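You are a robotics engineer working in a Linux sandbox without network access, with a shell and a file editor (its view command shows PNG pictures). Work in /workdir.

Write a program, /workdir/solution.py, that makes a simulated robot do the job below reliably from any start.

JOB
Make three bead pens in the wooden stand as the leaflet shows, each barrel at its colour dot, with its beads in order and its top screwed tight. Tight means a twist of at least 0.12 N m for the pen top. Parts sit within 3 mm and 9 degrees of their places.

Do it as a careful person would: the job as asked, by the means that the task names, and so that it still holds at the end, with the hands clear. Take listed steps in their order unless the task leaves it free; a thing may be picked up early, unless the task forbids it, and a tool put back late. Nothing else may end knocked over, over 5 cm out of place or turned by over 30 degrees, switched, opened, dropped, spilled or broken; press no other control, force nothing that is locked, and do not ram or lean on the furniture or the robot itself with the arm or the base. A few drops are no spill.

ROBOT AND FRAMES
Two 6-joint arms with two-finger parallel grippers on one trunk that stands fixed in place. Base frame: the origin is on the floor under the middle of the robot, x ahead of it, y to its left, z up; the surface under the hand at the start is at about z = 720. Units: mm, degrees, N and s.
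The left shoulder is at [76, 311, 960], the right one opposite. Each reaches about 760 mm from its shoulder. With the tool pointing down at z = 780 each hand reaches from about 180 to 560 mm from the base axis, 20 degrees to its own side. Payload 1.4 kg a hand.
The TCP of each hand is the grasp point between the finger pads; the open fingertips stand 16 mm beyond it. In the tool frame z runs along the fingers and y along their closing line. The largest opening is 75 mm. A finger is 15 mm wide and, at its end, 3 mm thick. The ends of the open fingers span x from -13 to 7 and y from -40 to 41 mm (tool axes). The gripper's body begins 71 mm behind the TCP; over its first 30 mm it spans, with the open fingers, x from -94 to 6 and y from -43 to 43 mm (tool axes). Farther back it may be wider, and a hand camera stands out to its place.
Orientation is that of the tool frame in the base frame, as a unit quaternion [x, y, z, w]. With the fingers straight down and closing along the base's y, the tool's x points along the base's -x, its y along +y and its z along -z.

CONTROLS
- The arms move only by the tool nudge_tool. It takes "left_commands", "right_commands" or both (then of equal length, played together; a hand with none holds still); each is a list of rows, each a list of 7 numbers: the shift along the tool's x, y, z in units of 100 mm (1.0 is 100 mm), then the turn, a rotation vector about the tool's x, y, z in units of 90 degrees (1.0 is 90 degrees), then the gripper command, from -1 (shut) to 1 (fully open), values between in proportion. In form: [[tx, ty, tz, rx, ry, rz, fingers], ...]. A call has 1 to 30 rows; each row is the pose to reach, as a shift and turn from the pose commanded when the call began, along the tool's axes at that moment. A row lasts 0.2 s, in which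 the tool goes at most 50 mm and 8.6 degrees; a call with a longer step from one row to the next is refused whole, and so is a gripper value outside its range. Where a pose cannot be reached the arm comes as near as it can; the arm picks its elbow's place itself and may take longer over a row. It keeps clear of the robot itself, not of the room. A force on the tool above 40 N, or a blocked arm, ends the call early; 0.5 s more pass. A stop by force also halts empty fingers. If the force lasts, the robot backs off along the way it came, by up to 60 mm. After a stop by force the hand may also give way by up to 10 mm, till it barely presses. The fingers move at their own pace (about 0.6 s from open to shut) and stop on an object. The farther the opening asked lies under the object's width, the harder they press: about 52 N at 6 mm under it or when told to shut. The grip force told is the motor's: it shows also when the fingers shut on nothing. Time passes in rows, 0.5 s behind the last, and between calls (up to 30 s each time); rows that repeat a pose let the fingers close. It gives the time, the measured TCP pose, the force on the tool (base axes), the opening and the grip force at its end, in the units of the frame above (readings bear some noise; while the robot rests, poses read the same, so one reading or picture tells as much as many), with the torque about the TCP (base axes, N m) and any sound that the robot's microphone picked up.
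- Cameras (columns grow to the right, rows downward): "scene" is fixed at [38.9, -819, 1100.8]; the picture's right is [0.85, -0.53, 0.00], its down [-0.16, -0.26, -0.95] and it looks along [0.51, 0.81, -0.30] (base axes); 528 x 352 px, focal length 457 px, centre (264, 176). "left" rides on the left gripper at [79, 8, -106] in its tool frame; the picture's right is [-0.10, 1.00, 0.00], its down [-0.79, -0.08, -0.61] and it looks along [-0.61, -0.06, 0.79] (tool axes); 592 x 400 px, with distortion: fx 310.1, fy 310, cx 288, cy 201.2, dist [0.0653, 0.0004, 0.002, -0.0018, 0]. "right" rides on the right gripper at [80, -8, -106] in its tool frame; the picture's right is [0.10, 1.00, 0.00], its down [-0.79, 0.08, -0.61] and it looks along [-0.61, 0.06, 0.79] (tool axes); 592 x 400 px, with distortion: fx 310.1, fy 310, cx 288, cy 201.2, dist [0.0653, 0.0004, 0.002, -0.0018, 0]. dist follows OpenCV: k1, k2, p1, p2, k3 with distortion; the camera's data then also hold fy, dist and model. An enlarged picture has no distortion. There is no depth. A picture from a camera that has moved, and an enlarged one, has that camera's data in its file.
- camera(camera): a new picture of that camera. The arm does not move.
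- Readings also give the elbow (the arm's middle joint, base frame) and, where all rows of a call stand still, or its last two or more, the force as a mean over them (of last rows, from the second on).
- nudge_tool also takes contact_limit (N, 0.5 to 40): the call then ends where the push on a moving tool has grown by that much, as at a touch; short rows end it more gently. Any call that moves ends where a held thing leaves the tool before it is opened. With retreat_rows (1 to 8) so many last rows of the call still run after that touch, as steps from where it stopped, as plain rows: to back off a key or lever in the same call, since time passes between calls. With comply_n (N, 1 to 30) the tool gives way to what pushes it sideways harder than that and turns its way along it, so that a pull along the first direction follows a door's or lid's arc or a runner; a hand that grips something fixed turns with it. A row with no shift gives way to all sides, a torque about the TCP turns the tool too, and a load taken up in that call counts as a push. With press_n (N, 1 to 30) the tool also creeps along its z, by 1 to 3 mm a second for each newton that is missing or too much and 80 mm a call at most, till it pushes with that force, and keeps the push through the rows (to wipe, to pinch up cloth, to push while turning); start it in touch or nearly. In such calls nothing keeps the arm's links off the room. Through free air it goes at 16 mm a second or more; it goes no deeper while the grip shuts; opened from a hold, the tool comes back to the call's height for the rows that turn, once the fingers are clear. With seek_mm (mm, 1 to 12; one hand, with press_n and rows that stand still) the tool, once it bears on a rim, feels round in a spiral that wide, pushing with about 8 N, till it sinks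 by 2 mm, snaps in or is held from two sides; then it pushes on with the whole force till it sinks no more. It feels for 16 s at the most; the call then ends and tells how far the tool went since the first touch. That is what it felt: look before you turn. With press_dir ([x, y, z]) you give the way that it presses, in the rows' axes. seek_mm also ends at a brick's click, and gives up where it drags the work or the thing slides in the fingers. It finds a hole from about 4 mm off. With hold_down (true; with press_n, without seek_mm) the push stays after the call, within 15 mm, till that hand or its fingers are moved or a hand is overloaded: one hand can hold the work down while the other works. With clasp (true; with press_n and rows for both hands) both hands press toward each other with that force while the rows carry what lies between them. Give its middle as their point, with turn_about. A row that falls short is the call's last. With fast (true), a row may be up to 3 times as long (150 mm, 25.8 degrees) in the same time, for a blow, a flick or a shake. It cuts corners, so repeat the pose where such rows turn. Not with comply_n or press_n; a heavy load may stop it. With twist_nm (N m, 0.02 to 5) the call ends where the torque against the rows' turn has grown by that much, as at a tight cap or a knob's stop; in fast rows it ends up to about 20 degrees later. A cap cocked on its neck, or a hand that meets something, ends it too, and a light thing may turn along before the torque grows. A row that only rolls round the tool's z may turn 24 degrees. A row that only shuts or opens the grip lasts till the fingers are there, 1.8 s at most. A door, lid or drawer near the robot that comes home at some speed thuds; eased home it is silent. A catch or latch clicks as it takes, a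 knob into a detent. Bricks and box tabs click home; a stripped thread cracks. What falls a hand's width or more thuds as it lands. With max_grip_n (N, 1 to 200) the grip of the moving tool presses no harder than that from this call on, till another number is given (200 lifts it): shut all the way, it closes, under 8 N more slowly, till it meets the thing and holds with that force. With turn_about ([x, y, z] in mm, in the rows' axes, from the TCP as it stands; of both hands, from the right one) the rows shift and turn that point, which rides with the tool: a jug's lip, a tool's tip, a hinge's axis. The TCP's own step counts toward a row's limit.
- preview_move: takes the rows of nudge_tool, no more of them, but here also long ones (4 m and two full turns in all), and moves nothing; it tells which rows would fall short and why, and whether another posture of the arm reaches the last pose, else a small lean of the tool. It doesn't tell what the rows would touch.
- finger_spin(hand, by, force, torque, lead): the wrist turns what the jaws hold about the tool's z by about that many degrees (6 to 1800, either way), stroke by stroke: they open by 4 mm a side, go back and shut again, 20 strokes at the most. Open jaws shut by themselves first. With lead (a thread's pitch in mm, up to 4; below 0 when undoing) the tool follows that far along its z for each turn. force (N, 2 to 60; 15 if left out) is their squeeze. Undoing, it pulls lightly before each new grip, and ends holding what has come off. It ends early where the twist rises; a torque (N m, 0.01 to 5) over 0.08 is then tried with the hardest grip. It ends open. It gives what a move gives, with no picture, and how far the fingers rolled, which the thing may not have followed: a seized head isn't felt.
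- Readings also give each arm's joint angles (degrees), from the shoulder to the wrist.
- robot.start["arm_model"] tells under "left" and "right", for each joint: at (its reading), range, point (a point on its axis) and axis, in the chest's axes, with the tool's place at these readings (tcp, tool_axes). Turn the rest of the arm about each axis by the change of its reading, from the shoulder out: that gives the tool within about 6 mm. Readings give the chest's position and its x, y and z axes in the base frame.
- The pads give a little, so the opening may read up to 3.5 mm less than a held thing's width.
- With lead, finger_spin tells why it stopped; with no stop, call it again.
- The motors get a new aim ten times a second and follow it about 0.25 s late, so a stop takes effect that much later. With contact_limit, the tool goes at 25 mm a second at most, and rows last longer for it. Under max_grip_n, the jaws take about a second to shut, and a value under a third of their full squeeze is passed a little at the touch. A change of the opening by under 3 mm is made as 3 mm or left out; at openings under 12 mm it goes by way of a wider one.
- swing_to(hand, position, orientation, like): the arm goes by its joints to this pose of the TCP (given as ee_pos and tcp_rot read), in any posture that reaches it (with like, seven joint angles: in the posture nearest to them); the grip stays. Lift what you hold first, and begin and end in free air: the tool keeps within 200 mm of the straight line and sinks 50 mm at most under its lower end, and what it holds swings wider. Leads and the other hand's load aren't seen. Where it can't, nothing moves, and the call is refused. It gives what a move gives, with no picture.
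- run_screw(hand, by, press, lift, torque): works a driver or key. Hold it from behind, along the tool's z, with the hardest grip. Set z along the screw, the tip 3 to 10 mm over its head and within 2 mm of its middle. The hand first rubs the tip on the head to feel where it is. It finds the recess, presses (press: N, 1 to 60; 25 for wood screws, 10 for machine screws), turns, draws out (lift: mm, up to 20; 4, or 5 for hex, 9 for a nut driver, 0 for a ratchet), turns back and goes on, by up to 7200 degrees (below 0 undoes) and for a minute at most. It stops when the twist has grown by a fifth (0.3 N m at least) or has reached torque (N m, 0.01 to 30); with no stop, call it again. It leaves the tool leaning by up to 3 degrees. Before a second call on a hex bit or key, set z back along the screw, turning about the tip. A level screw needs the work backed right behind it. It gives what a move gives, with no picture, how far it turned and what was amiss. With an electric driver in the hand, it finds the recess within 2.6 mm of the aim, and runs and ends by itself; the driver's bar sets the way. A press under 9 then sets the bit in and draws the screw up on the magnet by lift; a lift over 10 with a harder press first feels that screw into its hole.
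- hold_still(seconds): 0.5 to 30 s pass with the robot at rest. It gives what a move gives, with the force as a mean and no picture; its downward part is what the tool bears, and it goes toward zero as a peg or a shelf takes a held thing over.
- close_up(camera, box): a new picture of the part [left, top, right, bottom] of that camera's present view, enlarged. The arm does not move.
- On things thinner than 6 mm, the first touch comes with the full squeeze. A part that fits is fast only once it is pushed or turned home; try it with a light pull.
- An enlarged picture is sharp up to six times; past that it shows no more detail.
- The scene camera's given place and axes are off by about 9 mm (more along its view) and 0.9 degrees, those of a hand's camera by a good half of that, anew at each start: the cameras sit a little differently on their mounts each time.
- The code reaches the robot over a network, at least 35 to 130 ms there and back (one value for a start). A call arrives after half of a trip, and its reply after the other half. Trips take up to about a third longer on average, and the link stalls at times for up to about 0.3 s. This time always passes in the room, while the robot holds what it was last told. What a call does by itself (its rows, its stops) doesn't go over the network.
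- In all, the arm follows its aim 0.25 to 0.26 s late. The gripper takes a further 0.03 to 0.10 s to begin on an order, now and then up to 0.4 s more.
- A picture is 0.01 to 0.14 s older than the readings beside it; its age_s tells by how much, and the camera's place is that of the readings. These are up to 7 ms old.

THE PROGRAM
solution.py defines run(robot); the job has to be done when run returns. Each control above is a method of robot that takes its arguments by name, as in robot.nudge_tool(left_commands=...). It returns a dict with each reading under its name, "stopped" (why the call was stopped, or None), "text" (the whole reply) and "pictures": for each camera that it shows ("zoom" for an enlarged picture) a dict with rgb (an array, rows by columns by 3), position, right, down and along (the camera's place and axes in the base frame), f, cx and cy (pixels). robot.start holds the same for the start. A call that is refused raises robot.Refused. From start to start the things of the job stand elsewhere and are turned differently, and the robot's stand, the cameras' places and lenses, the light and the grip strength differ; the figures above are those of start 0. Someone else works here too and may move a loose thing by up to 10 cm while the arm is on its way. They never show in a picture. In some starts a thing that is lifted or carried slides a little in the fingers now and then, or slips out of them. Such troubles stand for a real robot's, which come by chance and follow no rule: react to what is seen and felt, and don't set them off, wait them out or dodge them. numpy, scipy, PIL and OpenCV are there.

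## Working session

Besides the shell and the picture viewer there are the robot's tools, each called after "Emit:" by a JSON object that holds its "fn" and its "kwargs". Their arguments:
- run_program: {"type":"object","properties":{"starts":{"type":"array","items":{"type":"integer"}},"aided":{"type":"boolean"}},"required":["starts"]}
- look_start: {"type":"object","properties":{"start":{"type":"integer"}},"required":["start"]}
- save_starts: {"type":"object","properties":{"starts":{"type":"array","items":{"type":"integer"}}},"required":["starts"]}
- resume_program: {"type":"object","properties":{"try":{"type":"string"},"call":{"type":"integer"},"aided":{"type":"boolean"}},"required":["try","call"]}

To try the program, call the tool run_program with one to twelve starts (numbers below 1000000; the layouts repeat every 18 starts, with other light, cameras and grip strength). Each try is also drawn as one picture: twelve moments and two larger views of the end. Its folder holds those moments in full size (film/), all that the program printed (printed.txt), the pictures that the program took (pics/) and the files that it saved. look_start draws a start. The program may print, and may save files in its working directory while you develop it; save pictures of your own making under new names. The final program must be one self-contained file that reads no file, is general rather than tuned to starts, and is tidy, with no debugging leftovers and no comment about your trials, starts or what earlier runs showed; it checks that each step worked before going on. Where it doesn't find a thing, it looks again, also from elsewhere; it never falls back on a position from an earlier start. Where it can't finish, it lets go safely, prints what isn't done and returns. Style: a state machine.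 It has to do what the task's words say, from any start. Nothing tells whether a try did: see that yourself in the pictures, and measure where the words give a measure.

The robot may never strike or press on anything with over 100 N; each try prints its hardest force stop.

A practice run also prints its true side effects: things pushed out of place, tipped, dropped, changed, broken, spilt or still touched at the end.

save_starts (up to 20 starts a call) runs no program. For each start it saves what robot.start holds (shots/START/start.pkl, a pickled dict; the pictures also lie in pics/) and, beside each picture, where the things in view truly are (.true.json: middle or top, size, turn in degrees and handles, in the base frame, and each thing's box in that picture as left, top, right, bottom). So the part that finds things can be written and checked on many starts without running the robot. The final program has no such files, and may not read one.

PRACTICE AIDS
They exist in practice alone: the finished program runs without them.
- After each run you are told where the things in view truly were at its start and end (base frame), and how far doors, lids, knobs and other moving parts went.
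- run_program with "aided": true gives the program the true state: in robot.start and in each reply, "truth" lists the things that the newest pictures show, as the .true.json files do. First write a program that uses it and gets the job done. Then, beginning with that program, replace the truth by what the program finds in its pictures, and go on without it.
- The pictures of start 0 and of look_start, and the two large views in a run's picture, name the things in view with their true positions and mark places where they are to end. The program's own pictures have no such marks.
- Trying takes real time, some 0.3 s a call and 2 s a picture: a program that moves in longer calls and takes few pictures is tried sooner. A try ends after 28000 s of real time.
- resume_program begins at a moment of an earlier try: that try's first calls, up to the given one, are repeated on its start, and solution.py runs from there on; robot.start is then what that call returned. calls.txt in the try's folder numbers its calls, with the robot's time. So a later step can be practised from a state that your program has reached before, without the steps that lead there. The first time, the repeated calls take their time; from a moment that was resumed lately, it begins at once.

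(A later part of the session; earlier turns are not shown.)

```bash
cd /workdir; cat src/70_work.py
```

```text
# ---------------------------------------------------------------- the steps of the work

@dataclass
class Held:
    """A part in a hand, with its middle (a barrel: its foot) and its axis in the tool's frame."""
    arm: Arm
    part: Part
    grip: Grip
    centre: np.ndarray
    axis: np.ndarray
    width: float
    tries: int = 0

    def __post_init__(self):
        self.taken_at = self.centre

    @property
    def shifted(self):
        return np.linalg.norm(self.centre - self.taken_at) > 3.5

    @property
    def bore(self):
        """Where the bore of a bead or top begins."""
        return self.centre - self.part.shape.height / 2 * self.axis

    @property
    def skin(self):
        """Points that span a bead or top and the ends of the fingers on it."""
        return np.vstack([self.centre + self.part.shape.hull() @ frame(self.axis).T, *finger_ends(self.width)])

    @property
    def load(self):
        """Balls (x, y, z, radius) that fill the part."""
        if not self.part.barrel:
            return [np.r_[self.centre, 9]]
        return [np.r_[self.centre + length * self.axis, 5] for length in range(5, 140, 10)]

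    @property
    def lost(self):
        return self.arm.width < self.width - 4

    @property
    def upright_tilt(self):
        """The tool's tilt at which the part stands upright."""
        return np.degrees(np.arctan2(-self.axis[0], -self.axis[2]))

    def lowest(self, tilt):
        """The point under the part's middle that is level with whatever reaches lowest at a tilt."""
        up = attitude(0, tilt)[2]
        return self.centre + up * ((self.skin - self.centre) @ up).min()


@dataclass
class Sight:
    """A rod's tip as the watching hand sees it, and by how much that hand sees the other off its readings."""
    tip: np.ndarray
    offset: np.ndarray
    known: bool = False

    @property
    def target(self):
        """The tip for the hand that holds the part."""
        return self.tip - self.offset


class Worker(Scout):
    """Takes parts and builds the pens."""

    def __init__(self, robot):
        super().__init__(robot)
        self.watcher = None

    # ---- taking a bead or a top

    def reach_for(self, part, grip):
        """Opens the hand over a part and looks at it from there."""
        grip.arm.opening = jaws_for(part.shape)
        self.travel(grip.arm, grip.p + 45 * UP, grip.yaw, grip.tilt)
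        return grip.arm.look(3.5, at=part.centre)

    def straddle(self, part, grip):
        """Sets the open fingers down on both sides of a part; gives its middle in the tool's frame."""
        arm = grip.arm
        goal = pinch_poses(self.room, part, np.array([grip.yaw]), np.array([grip.tilt]))[0][0]
        wanted = grip.rot.T @ (part.centre - goal)
        corner = HEEL - [TIP_WIDTH * (grip.tilt < 0), 0, 0]
        landing = goal + grip.rot @ corner
        plumb = self.room.off_mat(part.centre) > -8 or np.hypot(*(landing - arm.chain.base)[:2]) < UNDER_SHOULDER
        arm.go((goal + 20 * UP, grip.yaw, grip.tilt), pace=12)
        arm.hover(landing - 2.5 * UP, grip.rot, corner, 8, 1.2, plumb=plumb)
        landed = landing
        for attempt in range(4):
            arm.touch_down(corner, min(landing[2], landed[2]), plumb)
            landed = arm.locate(corner)
            centre = part.centre + np.clip(landed[2] - landing[2] - 0.8, -7, 3) * UP
            view = arm.look(4, at=centre)
            patch = Patch(view, centre, detail=6.0)
            shift, score, _ = fit_outline(patch, centre, part.shape, 5, part.axis)
            dbg('low', part.kind, score, shift, centre[2] - part.centre[2])
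            if score < 0.35:
                break
            p, rot = arm.pose()
            point = rot.T @ (meeting(view.planes(patch.pixel(shift)), centre, (5, 5, 0.6)) - p)
            miss = rot @ (point - wanted) * [1, 1, 0]
            dbg('  miss', turn(UP, -grip.yaw) @ miss)
            ahead, leeway = miss @ level(grip.yaw), 0.25 * attempt
            if -2.5 - leeway < ahead < (1.5 if part.shape is FLAT else 2.5) + leeway and np.linalg.norm(miss) < 3.5:
                return point * [1, 0, 1]
            arm.dip(-5, corner, plumb=plumb)
            arm.hover(landed + miss, grip.rot, corner, 3, 1.0, 1.5, plumb)
        arm.rise(45)
        raise Trouble("the %s part did not come between the fingers" % part.kind)

    def take(self, part, grip):
        arm = grip.arm
        centre = self.straddle(part, grip)
        arm.grip(0, max_grip_n=22)
        held = Held(arm, part, grip, centre, arm.pose()[1].T @ part.axis, arm.width)
        dbg('grip', arm.width, arm.squeeze)
        if abs(arm.width - part.shape.width + 1) > 3.5:
            self.room.empty_grips += [part.centre] * (arm.width < 3)
            self.let_go(arm, part.shape)
            raise Trouble("the fingers did not close on the %s part" % part.kind)
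        self.held = held
        self.room.parts.remove(part)
        arm.shift(10 * UP, pace=4)
        arm.rise(35)
        self.check_hold()

    def check_hold(self):
        if self.held.lost:
            raise Trouble("the %s part slipped out" % self.held.part.kind)

    def let_go(self, arm, shape):
        arm.grip(jaws_for(shape))
        arm.shift(12 * UP, pace=5)
        arm.rise(35)

    def set_down(self, pen):
        """Puts the held bead or top on a free spot of the mat; gives where its middle should be."""
        held, arm, shape = self.held, self.held.arm, self.held.part.shape
        self.park(self.room.other(arm))
        (spot, yaw), tilt = free_spot(self.room, held, pen), held.grip.last_tilt
        rot = attitude(yaw, tilt)
        lowest = held.lowest(tilt)
        dbg('set down', spot, yaw, tilt, rot @ held.axis, lowest - held.centre)
        self.travel(arm, spot + 40 * UP - rot @ lowest, yaw, tilt)
        self.check_hold()
        arm.go((spot + 12 * UP - rot @ lowest, yaw, tilt), pace=8)
        arm.touch_down(lowest, spot[2], plumb=True)
        centre = arm.locate(held.centre) * [1, 1, 0] + (spot[2] + shape.height / 2) * UP
        dbg('  down', arm.locate(lowest) - spot, arm.force, arm.width)
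        self.held = None
        self.let_go(arm, shape)
        return centre

    # ---- barrels

    def take_barrel(self, barrel, grip):
        arm = grip.arm
        arm.opening = 32
        self.travel(arm, grip.p + 15 * UP - 40 * level(grip.yaw), grip.yaw, grip.tilt)
        view = arm.look(3, at=barrel.mark.at - 10 * UP)
        seen = barrel_near(view, barrel.kind, barrel.mark.at, 14)
        if not seen:
            self.room.barrels.remove(barrel)
            raise Trouble("the %s barrel is not where it was" % barrel.kind)
        self.calibration.add(seen, barrel.mark, 0.3)
        self.calibration.solve(2)
        view.place()
        neck = meeting(view.planes(seen.pixel), barrel.mark.at)
        goal = neck - BARREL_GRIP * UP
        arm.go((goal, grip.yaw, grip.tilt), pace=8)
        arm.settle(goal, grip.rot, across=1.0, along=2.0)
        arm.grip(0, max_grip_n=200)
        dbg('barrel', barrel.kind, arm.side, grip.yaw, grip.tilt, arm.pose()[0] - goal, arm.width, arm.squeeze)
        if not 6 < arm.width < 11:
            arm.grip(32)
            arm.shift(15 * UP - 40 * level(grip.yaw))
            raise Trouble("the fingers did not close on the %s barrel" % barrel.kind)
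        p, rot = arm.pose()
        foot = neck - (BARREL_LENGTH - COLLAR) * UP
        self.held = Held(arm, barrel, grip, rot.T @ (foot - p), rot.T @ UP, arm.width)
        self.room.barrels.remove(barrel)
        arm.shift(50 * UP, pace=6)
        self.check_hold()

    def measure_barrel(self, pen):
        """Finds where the held barrel is, as against its socket, and how it leans."""
        held, arm, mouth = self.held, self.held.arm, pen.socket.at
        p, rot = arm.pose()
        axis = rot @ held.axis
        end = p + rot @ held.centre + NIB * axis
        views = arm.look(2, at=end + 10 * UP), self.room.other(arm).look(3, at=end - 8 * UP)
        own, side = seen = [barrel_near(view, pen.colour, end, 16, axis, np.arange(-20, 21.0)) for view in views]
        patch = Patch(views[1], mouth, (26, 26))
        place, depth = hole_in(patch, mouth, SOCKET_RADIUS, 12)
        dbg('  foot', place, depth, [s and round(s.score, 2) for s in seen])
        if not all(seen) or depth < 0.2:
            raise Trouble("the %s barrel is not to be seen over its socket" % pen.colour)
        across = moved(views[1].planes(side.pixel), mouth - patch.room(place))
        end = meeting(views[0].planes(own.pixel)[:1] + across, end)
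        axis = unit(meeting([(unit(np.cross(one.view.ray(one.pixel), one.axis)), 0 * UP) for one in seen], axis))
        dbg('  in hand', rot.T @ (end - NIB * axis - p) - held.centre, axis * 57, 'off', end - NIB * axis - mouth)
        held.centre, held.axis = rot.T @ (end - NIB * axis - p), rot.T @ axis
        return Seen("socket", views[1], patch.pixel(place), mouth, depth)

    def seat(self, pen, swing):
        """Lets the held barrel down into its socket."""
        held, arm, mouth, yaw = self.held, self.held.arm, pen.socket.at, self.held.grip.last_yaw
        rot = attitude(yaw, held.upright_tilt)
        self.travel(arm, mouth + 25 * UP - rot @ held.centre, yaw, held.upright_tilt)
        self.check_hold()
        self.watch(arm, mouth + 20 * UP, yaw, pen, swing)
        for _ in range(3):
            for _ in range(2):
                socket = self.measure_barrel(pen)
                arm.hover(mouth, attitude(yaw, held.upright_tilt), held.centre, 6, 1.0)
                self.check_hold()
            arm.sink(arm.locate(held.centre)[2] - mouth[2] + 26, held.centre, patience=2)
            depth = mouth[2] - arm.locate(held.centre)[2]
            dbg(' sunk', depth, arm.force)
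            self.check_hold()
            if depth > NIB + 2:
                break
            arm.dip(-depth - 16, held.centre)
        else:
            raise Trouble("the %s barrel does not go into its socket" % pen.colour)
        self.leave_barrel()
        self.calibration.add(socket, pen.socket, 0.4)
        self.calibration.solve(2)

    def put_back(self):
        """Lets the held barrel down into the rack where it stood."""
        held, arm, yaw = self.held, self.held.arm, self.held.grip.yaw
        rot, mouth = attitude(yaw, held.upright_tilt), held.part.mark.at * [1, 1, 0] + RACK_TOP_Z * UP
        self.park(self.room.other(arm))
        self.travel(arm, mouth + 25 * UP - rot @ held.centre, yaw, held.upright_tilt)
        arm.hover(mouth, rot, held.centre, 6, 1.0)
        arm.sink(26, held.centre)
        self.leave_barrel()
        self.room.barrels.append(held.part)

    def leave_barrel(self):
        arm, self.held = self.held.arm, None
        arm.grip(16)
        arm.grip(30)
        arm.shift(-35 * level(arm.yaw))

    # ---- threading

    def watch(self, arm, target, yaw, pen, swing):
        """Brings the other hand's camera to look at a point of a pen, swung round from an arm's heading."""
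        self.watcher = self.room.other(arm)
        if not self.face(self.watcher, target, yaw + swing * arm.sign, 48, 250, ignore=[pen], sway=(30, 18, 70)):
            raise Trouble("no place to watch the %s pen from" % pen.colour)

    def rod_planes(self, pen, view, tip, cover, reach):
        """The planes in which a view shows a rod's tip; the points of cover span what may hide it."""
        drops = np.arange(0, 40, 0.5)
        clear = beyond(rim(view.project(cover)), view.project(tip - drops[:, None] * UP)) / view.scale(tip)
        covered = drops[clear < 1.5].max(initial=0)
        bare = pen.tip[2] - pen.filled(pen.layers)[2]
        planes = []
        if bare - covered < 10:
            centre = pen.filled(pen.layers - 1) + tip - pen.tip
            patch = Patch(view, centre, (24, 30), 5.0)
            shift, score = fit_pair(patch, [hull + tip - pen.tip for hull in pen.hulls(pen.layers - 1)], reach)
            dbg('  bead below', score, shift)
            if score > 0.42 and np.abs(shift).max() < reach - 0.2:
                tip, reach = tip + patch.room(shift) - centre, 2
                planes = view.planes(view.project(tip))
        if bare - covered > 3.5:
            seen = rod_near(view, tip - covered * UP, min(bare - covered - 1, 22), reach, end=not covered)
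            dbg('  rod', view.arm.side, seen and seen.score, covered, seen and planes and np.array([n @ (view.at + view.ray(seen.pixel) * np.linalg.norm(tip - view.at) - a) for n, a in planes]))
            if seen:
                planes[:1 if covered else 2] = view.planes(seen.pixel)[:1 if covered else 2]
        return planes

    def find_held(self, own, side):
        """Finds the held part by its own hand's picture and one from the side; gives the offset between them."""
        held, arm, shape = self.held, self.held.arm, self.held.part.shape
        p, rot = arm.pose()
        centre, axis = p + rot @ held.taken_at, rot @ held.axis
        patch = Patch(own, centre, detail=6.0)
        shift, score, _ = fit_outline(patch, centre, shape, 7, axis)
        centre = meeting(own.planes(patch.pixel(shift)), centre, (2, 2, 2))
        held.centre = rot.T @ (centre - p)
        if score < 0.42:
            raise Trouble("the %s part has turned in the fingers" % held.part.kind)
        patch = Patch(side, centre, (34, 34), 5.0)
        found, fingers, cover = fingers_near(patch, p, rot, arm.width, rim(patch.flat(centre + shape.hull())))
        if fingers < 0.4:
            raise Trouble("the %s hand is not to be seen from the side" % arm.side)
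        ray = unit(centre - own.at)
        slide = DEPTH_DOUBT * patch.flat(centre + ray)
        weight = np.linalg.inv(np.outer(slide, slide) + 0.6 ** 2 * np.eye(2))
        shift, arc = arc_near(patch, patch.room(found), shape, axis, cover, weight)
        dbg('  held own %.2f fingers %.2f' % (score, fingers), found, 'arc %.2f' % arc, shift, 'depth %.1f' % (DEPTH_DOUBT * slide @ weight @ shift))
        if arc > 0.9:
            centre, found = centre + DEPTH_DOUBT * (slide @ weight @ shift) * ray, found + shift
        held.centre = rot.T @ (centre - p)
        return patch.room(found) - patch.room(patch.flat(centre))

    def measure(self, pen, sight):
        """Finds the held part and the rod's tip in both hands' pictures; gives the way from the tip to the bore."""
        held, arm = self.held, self.held.arm
        middle = (arm.locate(held.centre) + sight.target - 6 * UP) / 2
        own, side = arm.look(3.2, at=middle), self.watcher.look(3.8, at=middle + sight.offset + 3 * UP)
        sight.offset = self.find_held(own, side)
        p, rot = arm.pose()
        cover, reach = p + held.skin @ rot.T, 4 if sight.known else 11
        across = self.rod_planes(pen, side, sight.tip, cover + sight.offset + (not sight.known) * 10 * UP, reach)
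        if across:
            sight.tip = meeting(across, sight.tip)
        along = moved(self.rod_planes(pen, own, sight.target, cover, reach), sight.offset)
        if along:
            sight.tip = meeting(across + along[:1], sight.tip)
        dbg('  measure', sight.offset, 'hold', held.centre - held.taken_at, 'tip', sight.tip - pen.tip, 'rel', arm.locate(held.bore) - sight.target, 'res', np.array([normal @ (sight.tip - at) for normal, at in along[1:]]))
        agreed = all(abs(normal @ (sight.tip - at)) < 3 for normal, at in along)
        if not sight.known and not (across and along and agreed):
            raise Trouble("the rod of the %s pen is not to be seen" % pen.colour)
        sight.known = True
        return arm.locate(held.bore) - sight.target

    def line_up(self, pen, rot, sight):
        """Brings the held part's bore over a rod's tip, unless it is on the rod already."""
        held, arm = self.held, self.held.arm
        for attempt in range(6):
            out = self.measure(pen, sight)
            miss = np.linalg.norm(out + (out[2] + 0.5) * arm.arc(held.bore, arm.q))
            if (1.0 < out[2] < 8 and miss < 0.5 + 0.2 * attempt) or (out[2] < -2.5 and np.hypot(*out[:2]) < 1.5):
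                return
            arm.hover(sight.target - 0.5 * UP, rot, held.bore, 5.5, 0.45, 1.5)
            dbg('  hover', 'was %.1f' % miss)
            self.check_hold()
        raise Trouble("the %s part does not come over the rod of the %s pen" % (held.part.kind, pen.colour))

    def lower(self, sight):
        """Lets the held part down over a rod's tip."""
        held, arm = self.held, self.held.arm
        depth = arm.locate(held.bore)[2] - sight.target[2] + (5.5 if held.part.shape is CAP else 11.0)
        arm.sink(max(depth, 1.0), held.bore, patience=2)
        dbg(' sunk', depth, arm.locate(held.bore)[2] - sight.target[2], arm.force)
        self.check_hold()

    def check_on(self, pen, sight):
        """Checks in the pictures that a rod is well in the held part."""
        out, part = self.measure(pen, sight), self.held.part
        PULL(pen, part.shape)
        if np.hypot(*out[:2]) > 3.0 or out[2] > (-2.8 if part.shape is CAP else -6.0):
            raise Trouble("the %s part does not go on the %s pen" % (part.kind, pen.colour))

    def lifts_pen(self, pen, sight):
        """Whether a pen comes along when the held top is lifted a little."""
        held, beads = self.held, pen.filled(1) + sight.tip - pen.tip
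        before = Patch(self.watcher.look(3.5, at=beads), beads, (6, 16))
        lift = held.arm.sink(-10, held.bore, patience=5)
        after = Patch(self.watcher.look(3.5, at=beads), beads, (21, 33))
        shift, _ = after.summit(-cv2.matchTemplate(after.image, before.image, cv2.TM_SQDIFF))
        dbg('  pull', lift, shift)
        return shift[1] > min(3.0, lift - 5.5)

    def thread(self, pen, swing):
        """Puts the held bead or top on a pen's rod, and lets go once the rod is found to be in it.

        A top takes hold of the rod as soon as it is on, so it is never carried off without a light pull first.
        """
        held, arm, shape, tilt = self.held, self.held.arm, self.held.part.shape, self.held.upright_tilt
        yaw = threading_yaws(self.room, arm, pen, [tilt])[tilt][0]
        rot, sight = attitude(yaw, tilt), Sight(pen.tip, np.zeros(3))
        self.travel(arm, pen.tip + 30 * UP - rot @ held.bore, yaw, tilt)
        self.check_hold()
        arm.hover(pen.tip, rot, held.bore, 13, 3.0, 3.0)
        self.watch(arm, pen.tip, yaw, pen, swing)
        try:
            self.line_up(pen, rot, sight)
            self.lower(sight)
            self.check_on(pen, sight)
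        except Trouble:
            if shape is not CAP or held.lost or not self.lifts_pen(pen, sight):
                raise
            self.lower(sight)
        arm.grip(jaws_for(shape) + 2)
        self.held = None
        arm.shift(30 * UP - 15 * level(yaw))

    @staticmethod
    def shows_layer(view, pen, layer):
        """Whether a view shows the part of a layer in its place; the barrel is layer -1."""
        if layer < 0:
            return barrel_near(view, pen.colour, pen.neck, 11) is not None
        shape, colour = KINDS[LEAFLET[pen.colour][layer]]
        patch = Patch(view, pen.middle(layer), (24, 36), 5.0)
        place, _ = fit_pair(patch, pen.hulls(layer), 11)
        shift, score, _ = fit_outline(patch, patch.room(place), shape, 1.5)
        gap = colour_gap(body_colour(patch, place + shift, 0.4 * shape.width), colour)
        dbg('check', LEAFLET[pen.colour][layer], score, place, 'gap', gap)
        return score > 0.38 and gap < 0.45

    def has_layer(self, pen, layer, watcher=None):
        """Looks for the part of a layer on its pen: with a camera that is watching, and then from elsewhere."""
        middle = pen.filled(max(layer, 0))
        if watcher and self.shows_layer(watcher.look(3.5, at=middle), pen, layer):
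            return True
        for swing, arm in itertools.product((-40, 10), self.arms):
            self.park(self.room.other(arm))
            if self.face(arm, middle, self.azimuth(arm, middle) + swing * arm.sign, 45, 220, ignore=[pen]):
                if self.shows_layer(arm.look(3.5, at=middle), pen, layer):
                    return True
        return False

    # ---- screwing

    def barrel_from_side(self, pen, stance):
        """The upright plane in which the other hand sees a pen's barrel, as against the holding hand's fingers."""
        arm, middle = stance.holder, pen.neck - 20 * UP - 10 * level(stance.yaw)
        if not self.face(stance.turner, middle, stance.yaw + 70 * arm.sign, 45, 250, ignore=[pen], sway=(35, 20, 70)):
            return []
        view, (p, rot) = stance.turner.look(3.2, at=middle), arm.pose()
        patch = Patch(view, p + rot @ HEEL, (34, 34), 5.0)
        found, fingers, _ = fingers_near(patch, p, rot, arm.width, rim(patch.flat(pen.hulls(0)[1])))
        neck = barrel_near(view, pen.colour, pen.neck + patch.room(found) - patch.point, 12)
        dbg('  side', fingers, found, neck and neck.score, neck and Patch(view, pen.neck).flat(view.at + 200 * view.ray(neck.pixel)))
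        if fingers < 0.45 or not neck:
            return []
        return moved(view.planes(neck.pixel)[:1], patch.point - patch.room(found))

    def hold_barrel(self, pen, stance, deeper):
        """Grips a pen's barrel between the stand and its first bead."""
        arm, rot, start = stance.holder, attitude(stance.yaw, HOLD_TILT), standoff(pen, stance.yaw)
        arm.opening = 30
        self.travel(arm, *start)
        arm.settle(start[0], rot, across=4.5, along=9.0, tries=5)
        view = arm.look(3, at=pen.neck - 10 * UP)
        neck = barrel_near(view, pen.colour, pen.neck, 14)
        if not neck:
            raise Trouble("the %s barrel is not to be seen" % pen.colour)
        shift = meeting(view.planes(neck.pixel) + self.barrel_from_side(pen, stance), pen.neck, (4, 4, 4)) - pen.neck
        waist = pen.waist + np.r_[shift[:2], np.clip(shift[2], -6, 1)] + deeper * level(stance.yaw)
        arm.go((waist + 4 * UP - rot @ HOLD_POINT, stance.yaw, HOLD_TILT), pace=5)
        arm.settle(waist, rot, HOLD_POINT, across=0.8, along=1.2)
        arm.grip(0, max_grip_n=200)
        dbg('holder', 'shift', turn(UP, -stance.yaw) @ shift, 'own', turn(UP, -stance.yaw) @ (meeting(view.planes(neck.pixel), pen.neck, (4, 4, 4)) - pen.neck), arm.locate(HOLD_POINT) - waist, arm.width, arm.squeeze, arm.force)
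        self.check_barrel(pen, arm.width)

    @staticmethod
    def check_barrel(pen, width):
        if not 7.5 < width < 10.5:
            raise Trouble("the fingers do not hold the %s barrel" % pen.colour)

    def find_top(self, pen, stance):
        """Where the top's middle is, as seen from the ends and the middle of the turning hand's stroke."""
        arm, planes, above = stance.turner, [], pen.crown + 22 * UP
        arm.opening = TURN_OPENING
        start = above - attitude(stance.last, stance.tilt) @ stance.point
        self.travel(arm, start, stance.last, stance.tilt, hands_gap=0)
        arm.wary = True
        for yaw in (stance.last, stance.first, (stance.first + stance.last) / 2):
            arm.pivot(above, stance.point, yaw, stance.tilt)
            view = arm.look(3.5, at=pen.crown)
            patch = Patch(view, pen.crown, (24, 24), 5.0)
            shift, score, _ = fit_outline(patch, pen.crown, CAP, 11)
            dbg('  top', score, shift)
            if score > 0.5:
                planes += view.planes(patch.pixel(shift))
        if len(planes) < 4:
            raise Trouble("the top of the %s pen is not to be seen" % pen.colour)
        centre = meeting(planes, pen.crown, (4, 4, 2))
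        dbg('  centre', centre - pen.crown, [round(n @ (centre - at), 1) for n, at in planes])
        return centre

    def wind_back(self, stance, centre, bias):
        """Turns the open hand back round a top; tells whether it has come in line there."""
        arm, lag = stance.turner, stance.turner.lag.copy()
        stance.first = arm.pivot(centre + bias, stance.point, stance.first, stance.tilt, opening=TURN_OPENING)
        if stance.first - stance.last < LEAST_STROKE:
            raise Trouble("the %s hand has no room to turn" % arm.side)
        miss = centre - arm.locate(stance.point)
        bias += 0.5 * np.clip(miss, -3, 3)
        if np.hypot(*miss[:2]) < 7:
            arm.settle(centre, attitude(stance.first, stance.tilt), stance.point, across=2.0, along=1.6, tries=5)
        in_line = np.linalg.norm(centre - arm.locate(stance.point)) < 5
        if not in_line:
            dbg('CUT first', stance.first, miss, centre - arm.locate(stance.point), arm.q)
            arm.lag = lag
        return in_line

    def stroke(self, stance, centre, bias, opening):
        """Turns the open hand back round a top, and then on at this opening; gives the turn and its last twist.

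        The stroke is cut at an end where the hand does not stay in line with the top.
        """
        arm = stance.turner
        while not self.wind_back(stance, centre, bias):
            stance.first -= STROKE_CUT
            arm.pivot(centre, stance.point, stance.last, stance.tilt)
        start = arm.yaw
        stance.last = arm.pivot(centre, stance.point, stance.last, stance.tilt, opening=opening, max_grip_n=200)
        dbg('stroke', arm.locate(stance.point) - centre, '%.0f M %.2f w %.1f' % (wrap(start - arm.yaw), arm.twist(centre), arm.width), arm.force, stance.first, stance.last, [l[:80] for l in arm.reply['text'].split('\n') if not l.startswith(('left','right','chest','time'))])
        if np.hypot(*(centre - arm.locate(stance.point))[:2]) > 7:
            dbg('CUT last', stance.last)
            stance.last += STROKE_CUT
        return wrap(start - arm.yaw), arm.twist(centre)

    def tighten(self, pen, stance):
        """Turns a top stroke by stroke, until it has time and again taken more than the twist asked for.

        The twist counts from what the open hand shows. While the top cannot have
        come down its thread yet, a high twist means that the hand is hindered.
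        """
        arm, bias, limit = stance.turner, np.zeros(3), max(MOST_TURN, pen.turned + 400)
        centre = self.find_top(pen, stance)
        arm.hover(centre, attitude(arm.yaw, stance.tilt), stance.point, 0, 1.5, 2.0)
        idle = np.median([self.stroke(stance, centre, bias, TURN_OPENING)[1] for _ in range(3)])
        while pen.excess < EXCESS:
            if pen.turned > limit:
                raise Trouble("the top of the %s pen does not get tight" % pen.colour)
            if pen.excess > 0:
                stance.first = min(stance.first, stance.last + SHORT_STROKE)
            turned, twist = self.stroke(stance, centre, bias, 0)
            self.check_barrel(pen, arm.reply[stance.holder.side + "_grip_width"])
            if abs(arm.width - CAP.width + 1) > 2:
                raise Trouble("the fingers did not stay on the top of the %s pen" % pen.colour)
            pen.turned, pen.twist = pen.turned + max(turned, 10), twist - idle
            if pen.turned > LEAST_TURN:
                pen.excess = max(pen.excess + np.clip(pen.twist - TIGHT, -0.03, 0.05), 0)
            elif pen.twist > TIGHT:
                dbg('CUT twist', stance.last, pen.turned, pen.twist)
                stance.last += STROKE_CUT
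            else:
                idle += 0.2 * min(pen.twist, 0)
            if pen.excess == 0:
                centre = centre - THREAD_PITCH * turned / 360 * UP
        dbg('TIGHT', pen.colour, pen.turned, pen.twist, idle)
        pen.tight = True

    def leave_pen(self, stance):
        """Takes both hands off a pen."""
        turner, holder = stance.turner, stance.holder
        if turner.wary:
            turner.grip(TURN_OPENING)
            turner.shift(40 * UP)
            turner.wary = False
        holder.grip(24)
        holder.shift(6 * UP - 24 * level(holder.yaw), pace=6)
        for arm in (turner, holder):
            self.park(arm)
```

```bash
cd /workdir; cat src/80_job.py; cat dev/st4.py dev/st3.py; cat dev/r3.py dev/r4.py; cat dev/hooks.py; cat b.sh
```

```text
# ---------------------------------------------------------------- the job, as a state machine

MOST_SETBACKS = 10


class Job(Worker):
    """Each state is a method that returns the next state; any trouble leads to the state recover."""

    def __init__(self, robot):
        super().__init__(robot)
        self.faults = (Trouble, robot.Refused, ValueError, cv2.error)
        self.pen = self.kind = self.part = self.stance = None
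        self.last_seen = self.failed = None
        self.tally = Counter()
        self.given_up = []

    def run(self):
        state = self.look_round
        while state:
            try:
                dbg('STATE', state.__name__, self.pen and self.pen.colour, self.kind, max(arm.reply['time_s'] for arm in self.arms))
                HOOK(self, state)
                state = state()
            except self.faults as trouble:
                print("Trouble at %.0f s: %s" % (self.time, trouble))
                dbg('TROUBLE', trouble)
                self.failed = state.__name__
                self.tally[self.pen, self.kind] += 1
                state = self.recover if self.setbacks < MOST_SETBACKS + 4 else self.finish

    @property
    def time(self):
        return max(arm.reply["time_s"] for arm in self.arms)

    @property
    def setbacks(self):
        """How often the present step has been held up."""
        return self.tally[self.pen, self.kind]

    def in_turn(self, *choices):
        """The first choice at first, and the next one after each setback."""
        return choices[self.setbacks % len(choices)]

    def look_round(self):
        self.survey()
        return self.choose

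    def choose(self):
        """Goes by the leaflet: the barrels, the beads layer by layer, the tops, and then the screwing."""
        pens = [pen for pen in self.room.pens if not pen.tight and pen not in self.given_up]
        if not pens:
            return self.finish
        self.pen = min(pens, key=lambda pen: pen.seated + pen.layers)
        self.kind = self.pen.due
        if self.setbacks >= MOST_SETBACKS:
            return self.give_up
        if self.kind is None:
            return self.screw
        if self.kind == "barrel":
            return self.fetch_barrel
        return self.fetch if self.listed(self.kind) else self.search_table

    def search_table(self):
        """Looks all over the table for a part of the kind that is due."""
        if not self.look_everywhere(self.kind):
            self.tally[self.pen, self.kind] += 3
            raise Trouble("no %s part is to be found" % self.kind)
        return self.fetch

    def look_again(self):
        """Finds out what has become of a bead or top that is no longer where it was listed."""
        self.room.parts = [part for part in self.room.parts if part is not self.part]
        self.look_near(self.kind, self.last_seen)
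        return self.choose

    def fetch_barrel(self):
        self.part = self.find_barrel(self.pen.colour)
        grip = barrel_grip(self.room, self.part, self.pen)
        if not grip:
            raise Trouble("the %s barrel is out of reach" % self.pen.colour)
        self.park(self.room.other(grip.arm))
        self.take_barrel(self.part, grip)
        return self.place

    def fetch(self):
        """Takes the handiest part of the kind that is due; one that lies badly is first moved."""
        plans = [(plan_grip(self.room, part, self.pen), part) for part in self.listed(self.kind)]
        grip, self.part = min(plans, key=lambda plan: plan[0].cost if plan[0] else np.inf)
        self.last_seen = self.part.centre
        for again in (False, True):
            if grip is None:
                raise Trouble("the %s part is out of reach" % self.kind)
            dbg('grip', self.kind, grip.direct, grip.arm.side, self.part.centre, grip.yaw, grip.tilt, grip.last_tilt, grip.cost)
            self.room.tried.append(grip)
            self.park(self.room.other(grip.arm))
            self.confirm(self.part, self.reach_for(self.part, grip))
            if again or self.part.suits(grip.yaw):
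                break
            self.room.tried.pop()
            grip = plan_grip(self.room, self.part, self.pen)
        self.take(self.part, grip)
        return self.place if grip.direct else self.move

    def move(self):
        """Puts the held part down where it can be taken better."""
        self.last_seen = self.set_down(self.pen)
        self.tally[self.pen, self.kind] += 1
        return self.look_again

    def place(self):
        self.last_seen = self.pen.socket.at
        self.held.tries += 1
        self.park(self.room.other(self.held.arm))
        if self.kind == "barrel":
            self.seat(self.pen, self.in_turn(105, 75, 125, 55))
        else:
            self.thread(self.pen, self.in_turn(58, 58, 70, 48))
        return self.check

    def check(self):
        """Looks whether the part has come to its place."""
        pen = self.pen
        if not self.has_layer(pen, pen.layers if pen.seated else -1, self.watcher):
            raise Trouble("the %s part is not on the %s pen" % (self.kind, pen.colour))
        pen.layers += pen.seated
        pen.seated = True
        return self.choose

    def screw(self):
        for arm in self.arms:
            arm.opening = 30
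            self.park(arm)
        choices = stances(self.room, self.pen)
        if not choices:
            raise Trouble("the hands cannot both reach the %s pen" % self.pen.colour)
        self.stance = stance = self.in_turn(*choices[:4])
        dbg('stance', stance.holder.side, stance.yaw, stance.tilt, stance.first, stance.last)
        self.hold_barrel(self.pen, stance, self.in_turn(2.0, 0.5, 3.5))
        self.tighten(self.pen, stance)
        return self.leave

    def leave(self):
        stance, self.stance = self.stance, None
        self.leave_pen(stance)
        if self.pen.tight and not self.has_layer(self.pen, 4):
            self.pen.tight = False
            raise Trouble("the %s pen does not stand complete" % self.pen.colour)
        return self.choose if self.pen.tight else self.inspect

    def recover(self):
        """Takes the hands away from the work, and decides how to go on."""
        if self.pen is None:
            return self.look_round
        if self.stance:
            return self.leave
        if self.held:
            self.held.arm.rise(25, pace=5)
            if self.held.lost:
                self.last_seen, self.held = self.held.arm.pose()[0], None
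                if np.linalg.norm(self.last_seen - self.pen.tip) < 60:
                    return self.check
        if self.failed in ("check", "leave") or (self.failed == "place" and self.setbacks > 1):
            return self.inspect
        return self.resume

    def inspect(self):
        """Looks whether the stand has been moved, or the pen has lost its last part."""
        self.find_pens()
        if self.pen.layers and not self.has_layer(self.pen, self.pen.layers - 1):
            self.pen.layers -= 1
            self.pen.turned = self.pen.excess = 0.0
        return self.resume

    def resume(self):
        """Tries the step again, with a new grip if the old one is in doubt."""
        held = self.held
        if not held:
            return self.look_again if self.kind in KINDS and self.failed != "search_table" else self.choose
        if self.setbacks >= MOST_SETBACKS:
            return self.give_up
        sound = held.grip.direct and held.tries < 2 and not held.shifted and self.kind == self.pen.due
        return self.place if held.part.barrel or sound else self.move

    def give_up(self):
        """Leaves a pen unfinished, with nothing in the hands, and goes on with the others."""
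        if self.held and self.held.part.barrel:
            self.put_back()
        elif self.held:
            self.set_down(self.pen)
        self.given_up.append(self.pen)
        return self.choose

    def finish(self):
        for arm in self.arms:
            try:
                self.park(arm)
            except self.faults:
                print("The %s hand could not be taken home." % arm.side)
        done = {pen.colour: pen for pen in self.room.pens if pen.tight}
        for colour in LEAFLET:
            if pen := done.get(colour):
                print("Done: the %s pen; its top took %.2f N m after %.0f degrees." % (colour, pen.twist, pen.turned))
            else:
                print("Not done: the %s pen." % colour)


def run(robot):
    Job(robot).run()
import sys; sys.path.insert(0,'/workdir/dev')
from sn import *
j=S.unsnap(Fake(None),'/workdir/runs/046_start141/snap_1288.pkl'); room=j.room; pen=room.pens[1]; print(pen.colour,pen.crown)
L,R=sorted(j.arms,key=lambda a:a.side)
for holder,turner,hy,sweep in ((R,L,30,np.arange(-100,31,10.)),(R,L,40,np.arange(-100,31,10.)),(L,R,-30,np.arange(-20,101,10.))):
    rot=S.attitude(hy,S.HOLD_TILT); q=holder.joints_for(pen.waist-rot@S.HOLD_POINT,rot)[0]
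    print('holder',holder.side,hy,'q',q,'clear',room.clearance(holder,q,24,[pen],hands_gap=-np.inf)); print('   ',' '.join('%9d'%y for y in sweep))
    for tilt in range(15,61,5):
        rot=S.attitude(sweep,tilt+0*sweep); t,miss=turner.joints_for(pen.crown-rot@S.pinch_points(S.TURN_RISE,tilt),rot)
        g=S.apart(S.true_body(holder,q,10),S.true_body(turner,t,22)).min(-1)
        g2=S.apart(S.body(holder,q,10),S.body(turner,t,22)).min(-1)
        print('%3d'%tilt,' '.join('%3d/%2d/%2d'%(a,b,c) if m<0.5 else '        -' for a,b,c,m in zip(t[:,2],g,g2,miss)))
import sys; sys.path.insert(0,'/workdir/dev')
from sn import *
M=[0]; S.dbg=lambda *a: M.__setitem__(0,a[1])
j=snapshot('035_start44'); room=j.room; room.parts=[]; room.tried=[]
for a in j.arms: a.errors=S.Arm.USUAL_ERRORS.copy()
def gap(room,pen,a):
    rot=S.attitude(a.yaw,S.HOLD_TILT); q=a.holder.joints_for(pen.waist-rot@S.HOLD_POINT,rot)[0]
    rot=S.attitude(np.linspace(a.first,a.last,10),a.tilt); t=a.turner.joints_for(pen.crown-rot@a.point,rot)[0]
    pl=lambda arm,q: (S.box_distance(S.body(arm,q,10)[0],*S.PLATE)-S.body(arm,q,10)[1]).min()-6
    return ' g%2d p%2d/%2d e%3d'%(S.apart(S.body(a.holder,q,10),S.body(a.turner,t,22)).min(),min(99,pl(a.holder,q)),min(99,pl(a.turner,t)),t[:,2].min())
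for x,y in((365,-50),(365,50),(365,100),(415,-50),(415,0),(415,100),(465,50),(515,-100),(515,-50),(515,0),(515,100),(565,50)):
    room.pens=[S.Pen(c,S.Mark([x,y+(1-i)*70,765],1),True,5) for i,c in enumerate(S.LEAFLET)]; room.align()
    out=[]; t=time.time()
    for pen in room.pens:
        a=S.stances(room,pen); a=a[0] if a else None
        out.append('%s%4d t%2d %4d..%4d m%4.1f'%(a.holder.side[0],a.yaw,a.tilt,a.first,a.last,M[0])+gap(room,pen,a) if a else 'none %.1f'%M[0])
    print(x,y,' | '.join(out),'%.1fs'%(time.time()-t),flush=True)

class Abort(Exception): pass
TROUBLES=[0]; SHORT=0; LIMIT=16
def HOOK(job,state):
    n=state.__name__
    if n=='choose': snap(job); save_log(job.arms[0].robot)
    if n=='recover': TROUBLES[0]+=1
    if TROUBLES[0]>LIMIT or COUNT[0]>2800: raise Abort('too many troubles')
def run(robot):
    robot=wrap_robot(robot)
    try: Job(robot).run()
    except Abort as e: print('ABORT',e)
    finally: save_log(robot)

SNAPS=['042_start130/snap_731.pkl','042_start127/snap_754.pkl']
def HOOK(job,state):
    if state.__name__=='choose':
        HOOK.n=getattr(HOOK,'n',0)+1
        if all(p.layers==5 for p in job.room.pens) or COUNT[0]>HOOK.end: raise SystemError('done')
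def run(robot):
    robot=wrap_robot(robot); job=resume(robot); FORCE[0]=True; HOOK.end=COUNT[0]+330
    job.look_round=job.choose; job.faults=(Trouble,robot.Refused)
    try: job.run()
    except SystemError as e: print(e)
    finally: save_log(robot)

import pickle,time,os,io
np.set_printoptions(precision=2,suppress=True,linewidth=160)
VIEWS=[]; CALLS=[]; TAG=['']; ARMS={}
_vi=View.__init__
def _vinit(self,arm,q,picture):
    _vi(self,arm,q,picture)
    VIEWS.append(dict(side=arm.side,q=q.copy(),errors=arm.errors.copy(),white=arm.white.copy(),width=arm.width,pic={k:v for k,v in picture.items() if k!='rgb'},t=arm.reply['time_s'],tag=caller(),call=COUNT[0]))
View.__init__=_vinit
COUNT=[0]
_rd=Arm.read
def _read(self,reply):
    _rd(self,reply); p,rot=self.pose()
    if CALLS: CALLS[-1].update(side=self.side,p=p,yt=np.array(yaw_and_tilt(rot)),q=self.q.copy(),aim=self.aim.copy(),aimp=self.true_pose(self.aim)[0],force=self.force,torque=np.array(reply[self.side+'_ft_torque']),w=self.width,sq=self.squeeze)
Arm.read=_read
class Proxy:
    def __init__(s,robot): s._r=robot; s.start=robot.start; s.Refused=robot.Refused
    def __getattr__(s,name):
        f=getattr(s._r,name)
        def g(**k):
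            COUNT[0]+=1
            fr=sys._getframe(1); st=[]
            while fr and len(st)<5: st.append(fr.f_code.co_name); fr=fr.f_back
            e=dict(n=COUNT[0],name=name,tag=TAG[0],stack='<'.join(st),rows=len(k.get('left_commands',k.get('right_commands',[])))); CALLS.append(e)
            r=f(**k)
            e.update(t=r.get('time_s'),stopped=r.get('stopped'),notes=[l for l in r['text'].split('\n') if not l.startswith(('left_','right_','time_s','chest'))][:4] if name not in('close_up','camera') else [],truth=r.get('truth'))
            return r
        return g
import sys
def save_log(robot,**more):
    pickle.dump(dict(views=VIEWS,calls=CALLS,start=START[0],**more),open('log.pkl','wb'))
START=[None]
def wrap_robot(robot):
    START[0]=robot.start; return Proxy(robot)
def _names(): return {id(v):k for k,v in globals().items() if isinstance(v,(type,Shape)) and getattr(v,'__module__','')==View.__module__}
def snap(obj,label=''):
    names=_names()
    class P(pickle.Pickler):
        def persistent_id(s,o):
            if isinstance(o,Proxy): return 'robot'
            if isinstance(o,type) and o.__name__=='Refused': return 'refused'
            if isinstance(o,np.ndarray) and o.ndim==3 and o.dtype==np.uint8: return 'none'
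            return names.get(id(o))
    with open('snap_%d.pkl'%COUNT[0],'wb') as f: P(f,4).dump((obj,COUNT[0],START[0]))
    if label: print('snap',COUNT[0],label)
def unsnap(robot,path):
    class U(pickle.Unpickler):
        def persistent_load(s,k): return robot if k=='robot' else robot.Refused if k=='refused' else None if k=='none' else globals()[k]
        def find_class(s,m,n): return robot.Refused if n.endswith('Refused') else super().find_class(m,n)
    obj,COUNT[0],START[0]=U(open(path,'rb')).load(); return obj
def show(arm,tag=''):
    p,rot=arm.pose(); r=arm.reply
    print(tag,r['time_s'],arm.side[0],p,np.array(yaw_and_tilt(rot)),'F',arm.force,'w',arm.width,arm.squeeze,r['stopped'] or '')
def tell(robot,name,near,tag=''):
    for cam in ('left','right','scene'):
        T=robot.camera(camera=cam).get('truth') or []
        c=[t for t in T if name in t['name'] and np.linalg.norm(np.array(t['centre'])-near)<35]
        if c: break
    print('  truth',tag,[(t['name'],t['centre'],t['tilt'],t['yaw']) for t in c])
def resume(robot):
    import glob
    for f in [f for g in SNAPS for f in glob.glob('/workdir/runs/'+g)]:
        try: obj=unsnap(robot,f)
        except Exception as e: continue
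        if all(np.abs(np.array(robot.start[a.side+'_joint angles'])[JOINTS]-a.q).max()<0.6 for a in obj.arms) and abs(max(a.reply['time_s'] for a in obj.arms)-robot.start['time_s'])<3:
            print('resumed',f); return obj
    raise SystemExit('no snapshot')
DBG=[]
def dbg(*a):
    TAG[0]=' '.join(str(x) for x in a[:2] if isinstance(x,str))
    line='%4d '%COUNT[0]+' '.join('%.2f'%x if isinstance(x,(float,np.floating)) else str(np.round(x,1)) if isinstance(x,np.ndarray) else str(x) for x in a)
    open('dbg.txt','a').write(line+'\n')
def caller():
    fr=sys._getframe(2)
    while fr.f_code.co_name in('look','<listcomp>','<genexpr>','_vinit'): fr=fr.f_back
    return fr.f_code.co_name
def STATE(arm):
    if 'truth' not in arm.reply: return
    v=arm.look(4,at=arm.locate(HEEL)-20*UP); T=CALLS[-1]['truth'] or []; p=arm.locate(HEEL)
    c=[t for t in T if np.linalg.norm(np.array(t['centre'])[:2]-p[:2])<20 and ('top' in t['name'] or 'barrel' in t['name'])]
    dbg('  st',[(t['name'][4],t['centre'],t['foot_top_z'],t['yaw']) for t in c])
def HOOK(job,state): pass
SHORT=0
RES=[]; FULL=[0.7]
FORCE=[False]
def PULL(pen,shape):
    if FORCE[0] and shape is CAP: raise Trouble("forced")
def PEEK(job,pen,stance): stance.turner.look(4,at=pen.waist+15*UP)

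Arm.squeeze=property(lambda s: s.reply[s.side+'_grip_force'])
#!/bin/bash
cd /workdir; cat src/[0-8]*.py "$@" > solution.py; python3 -m py_compile solution.py
```

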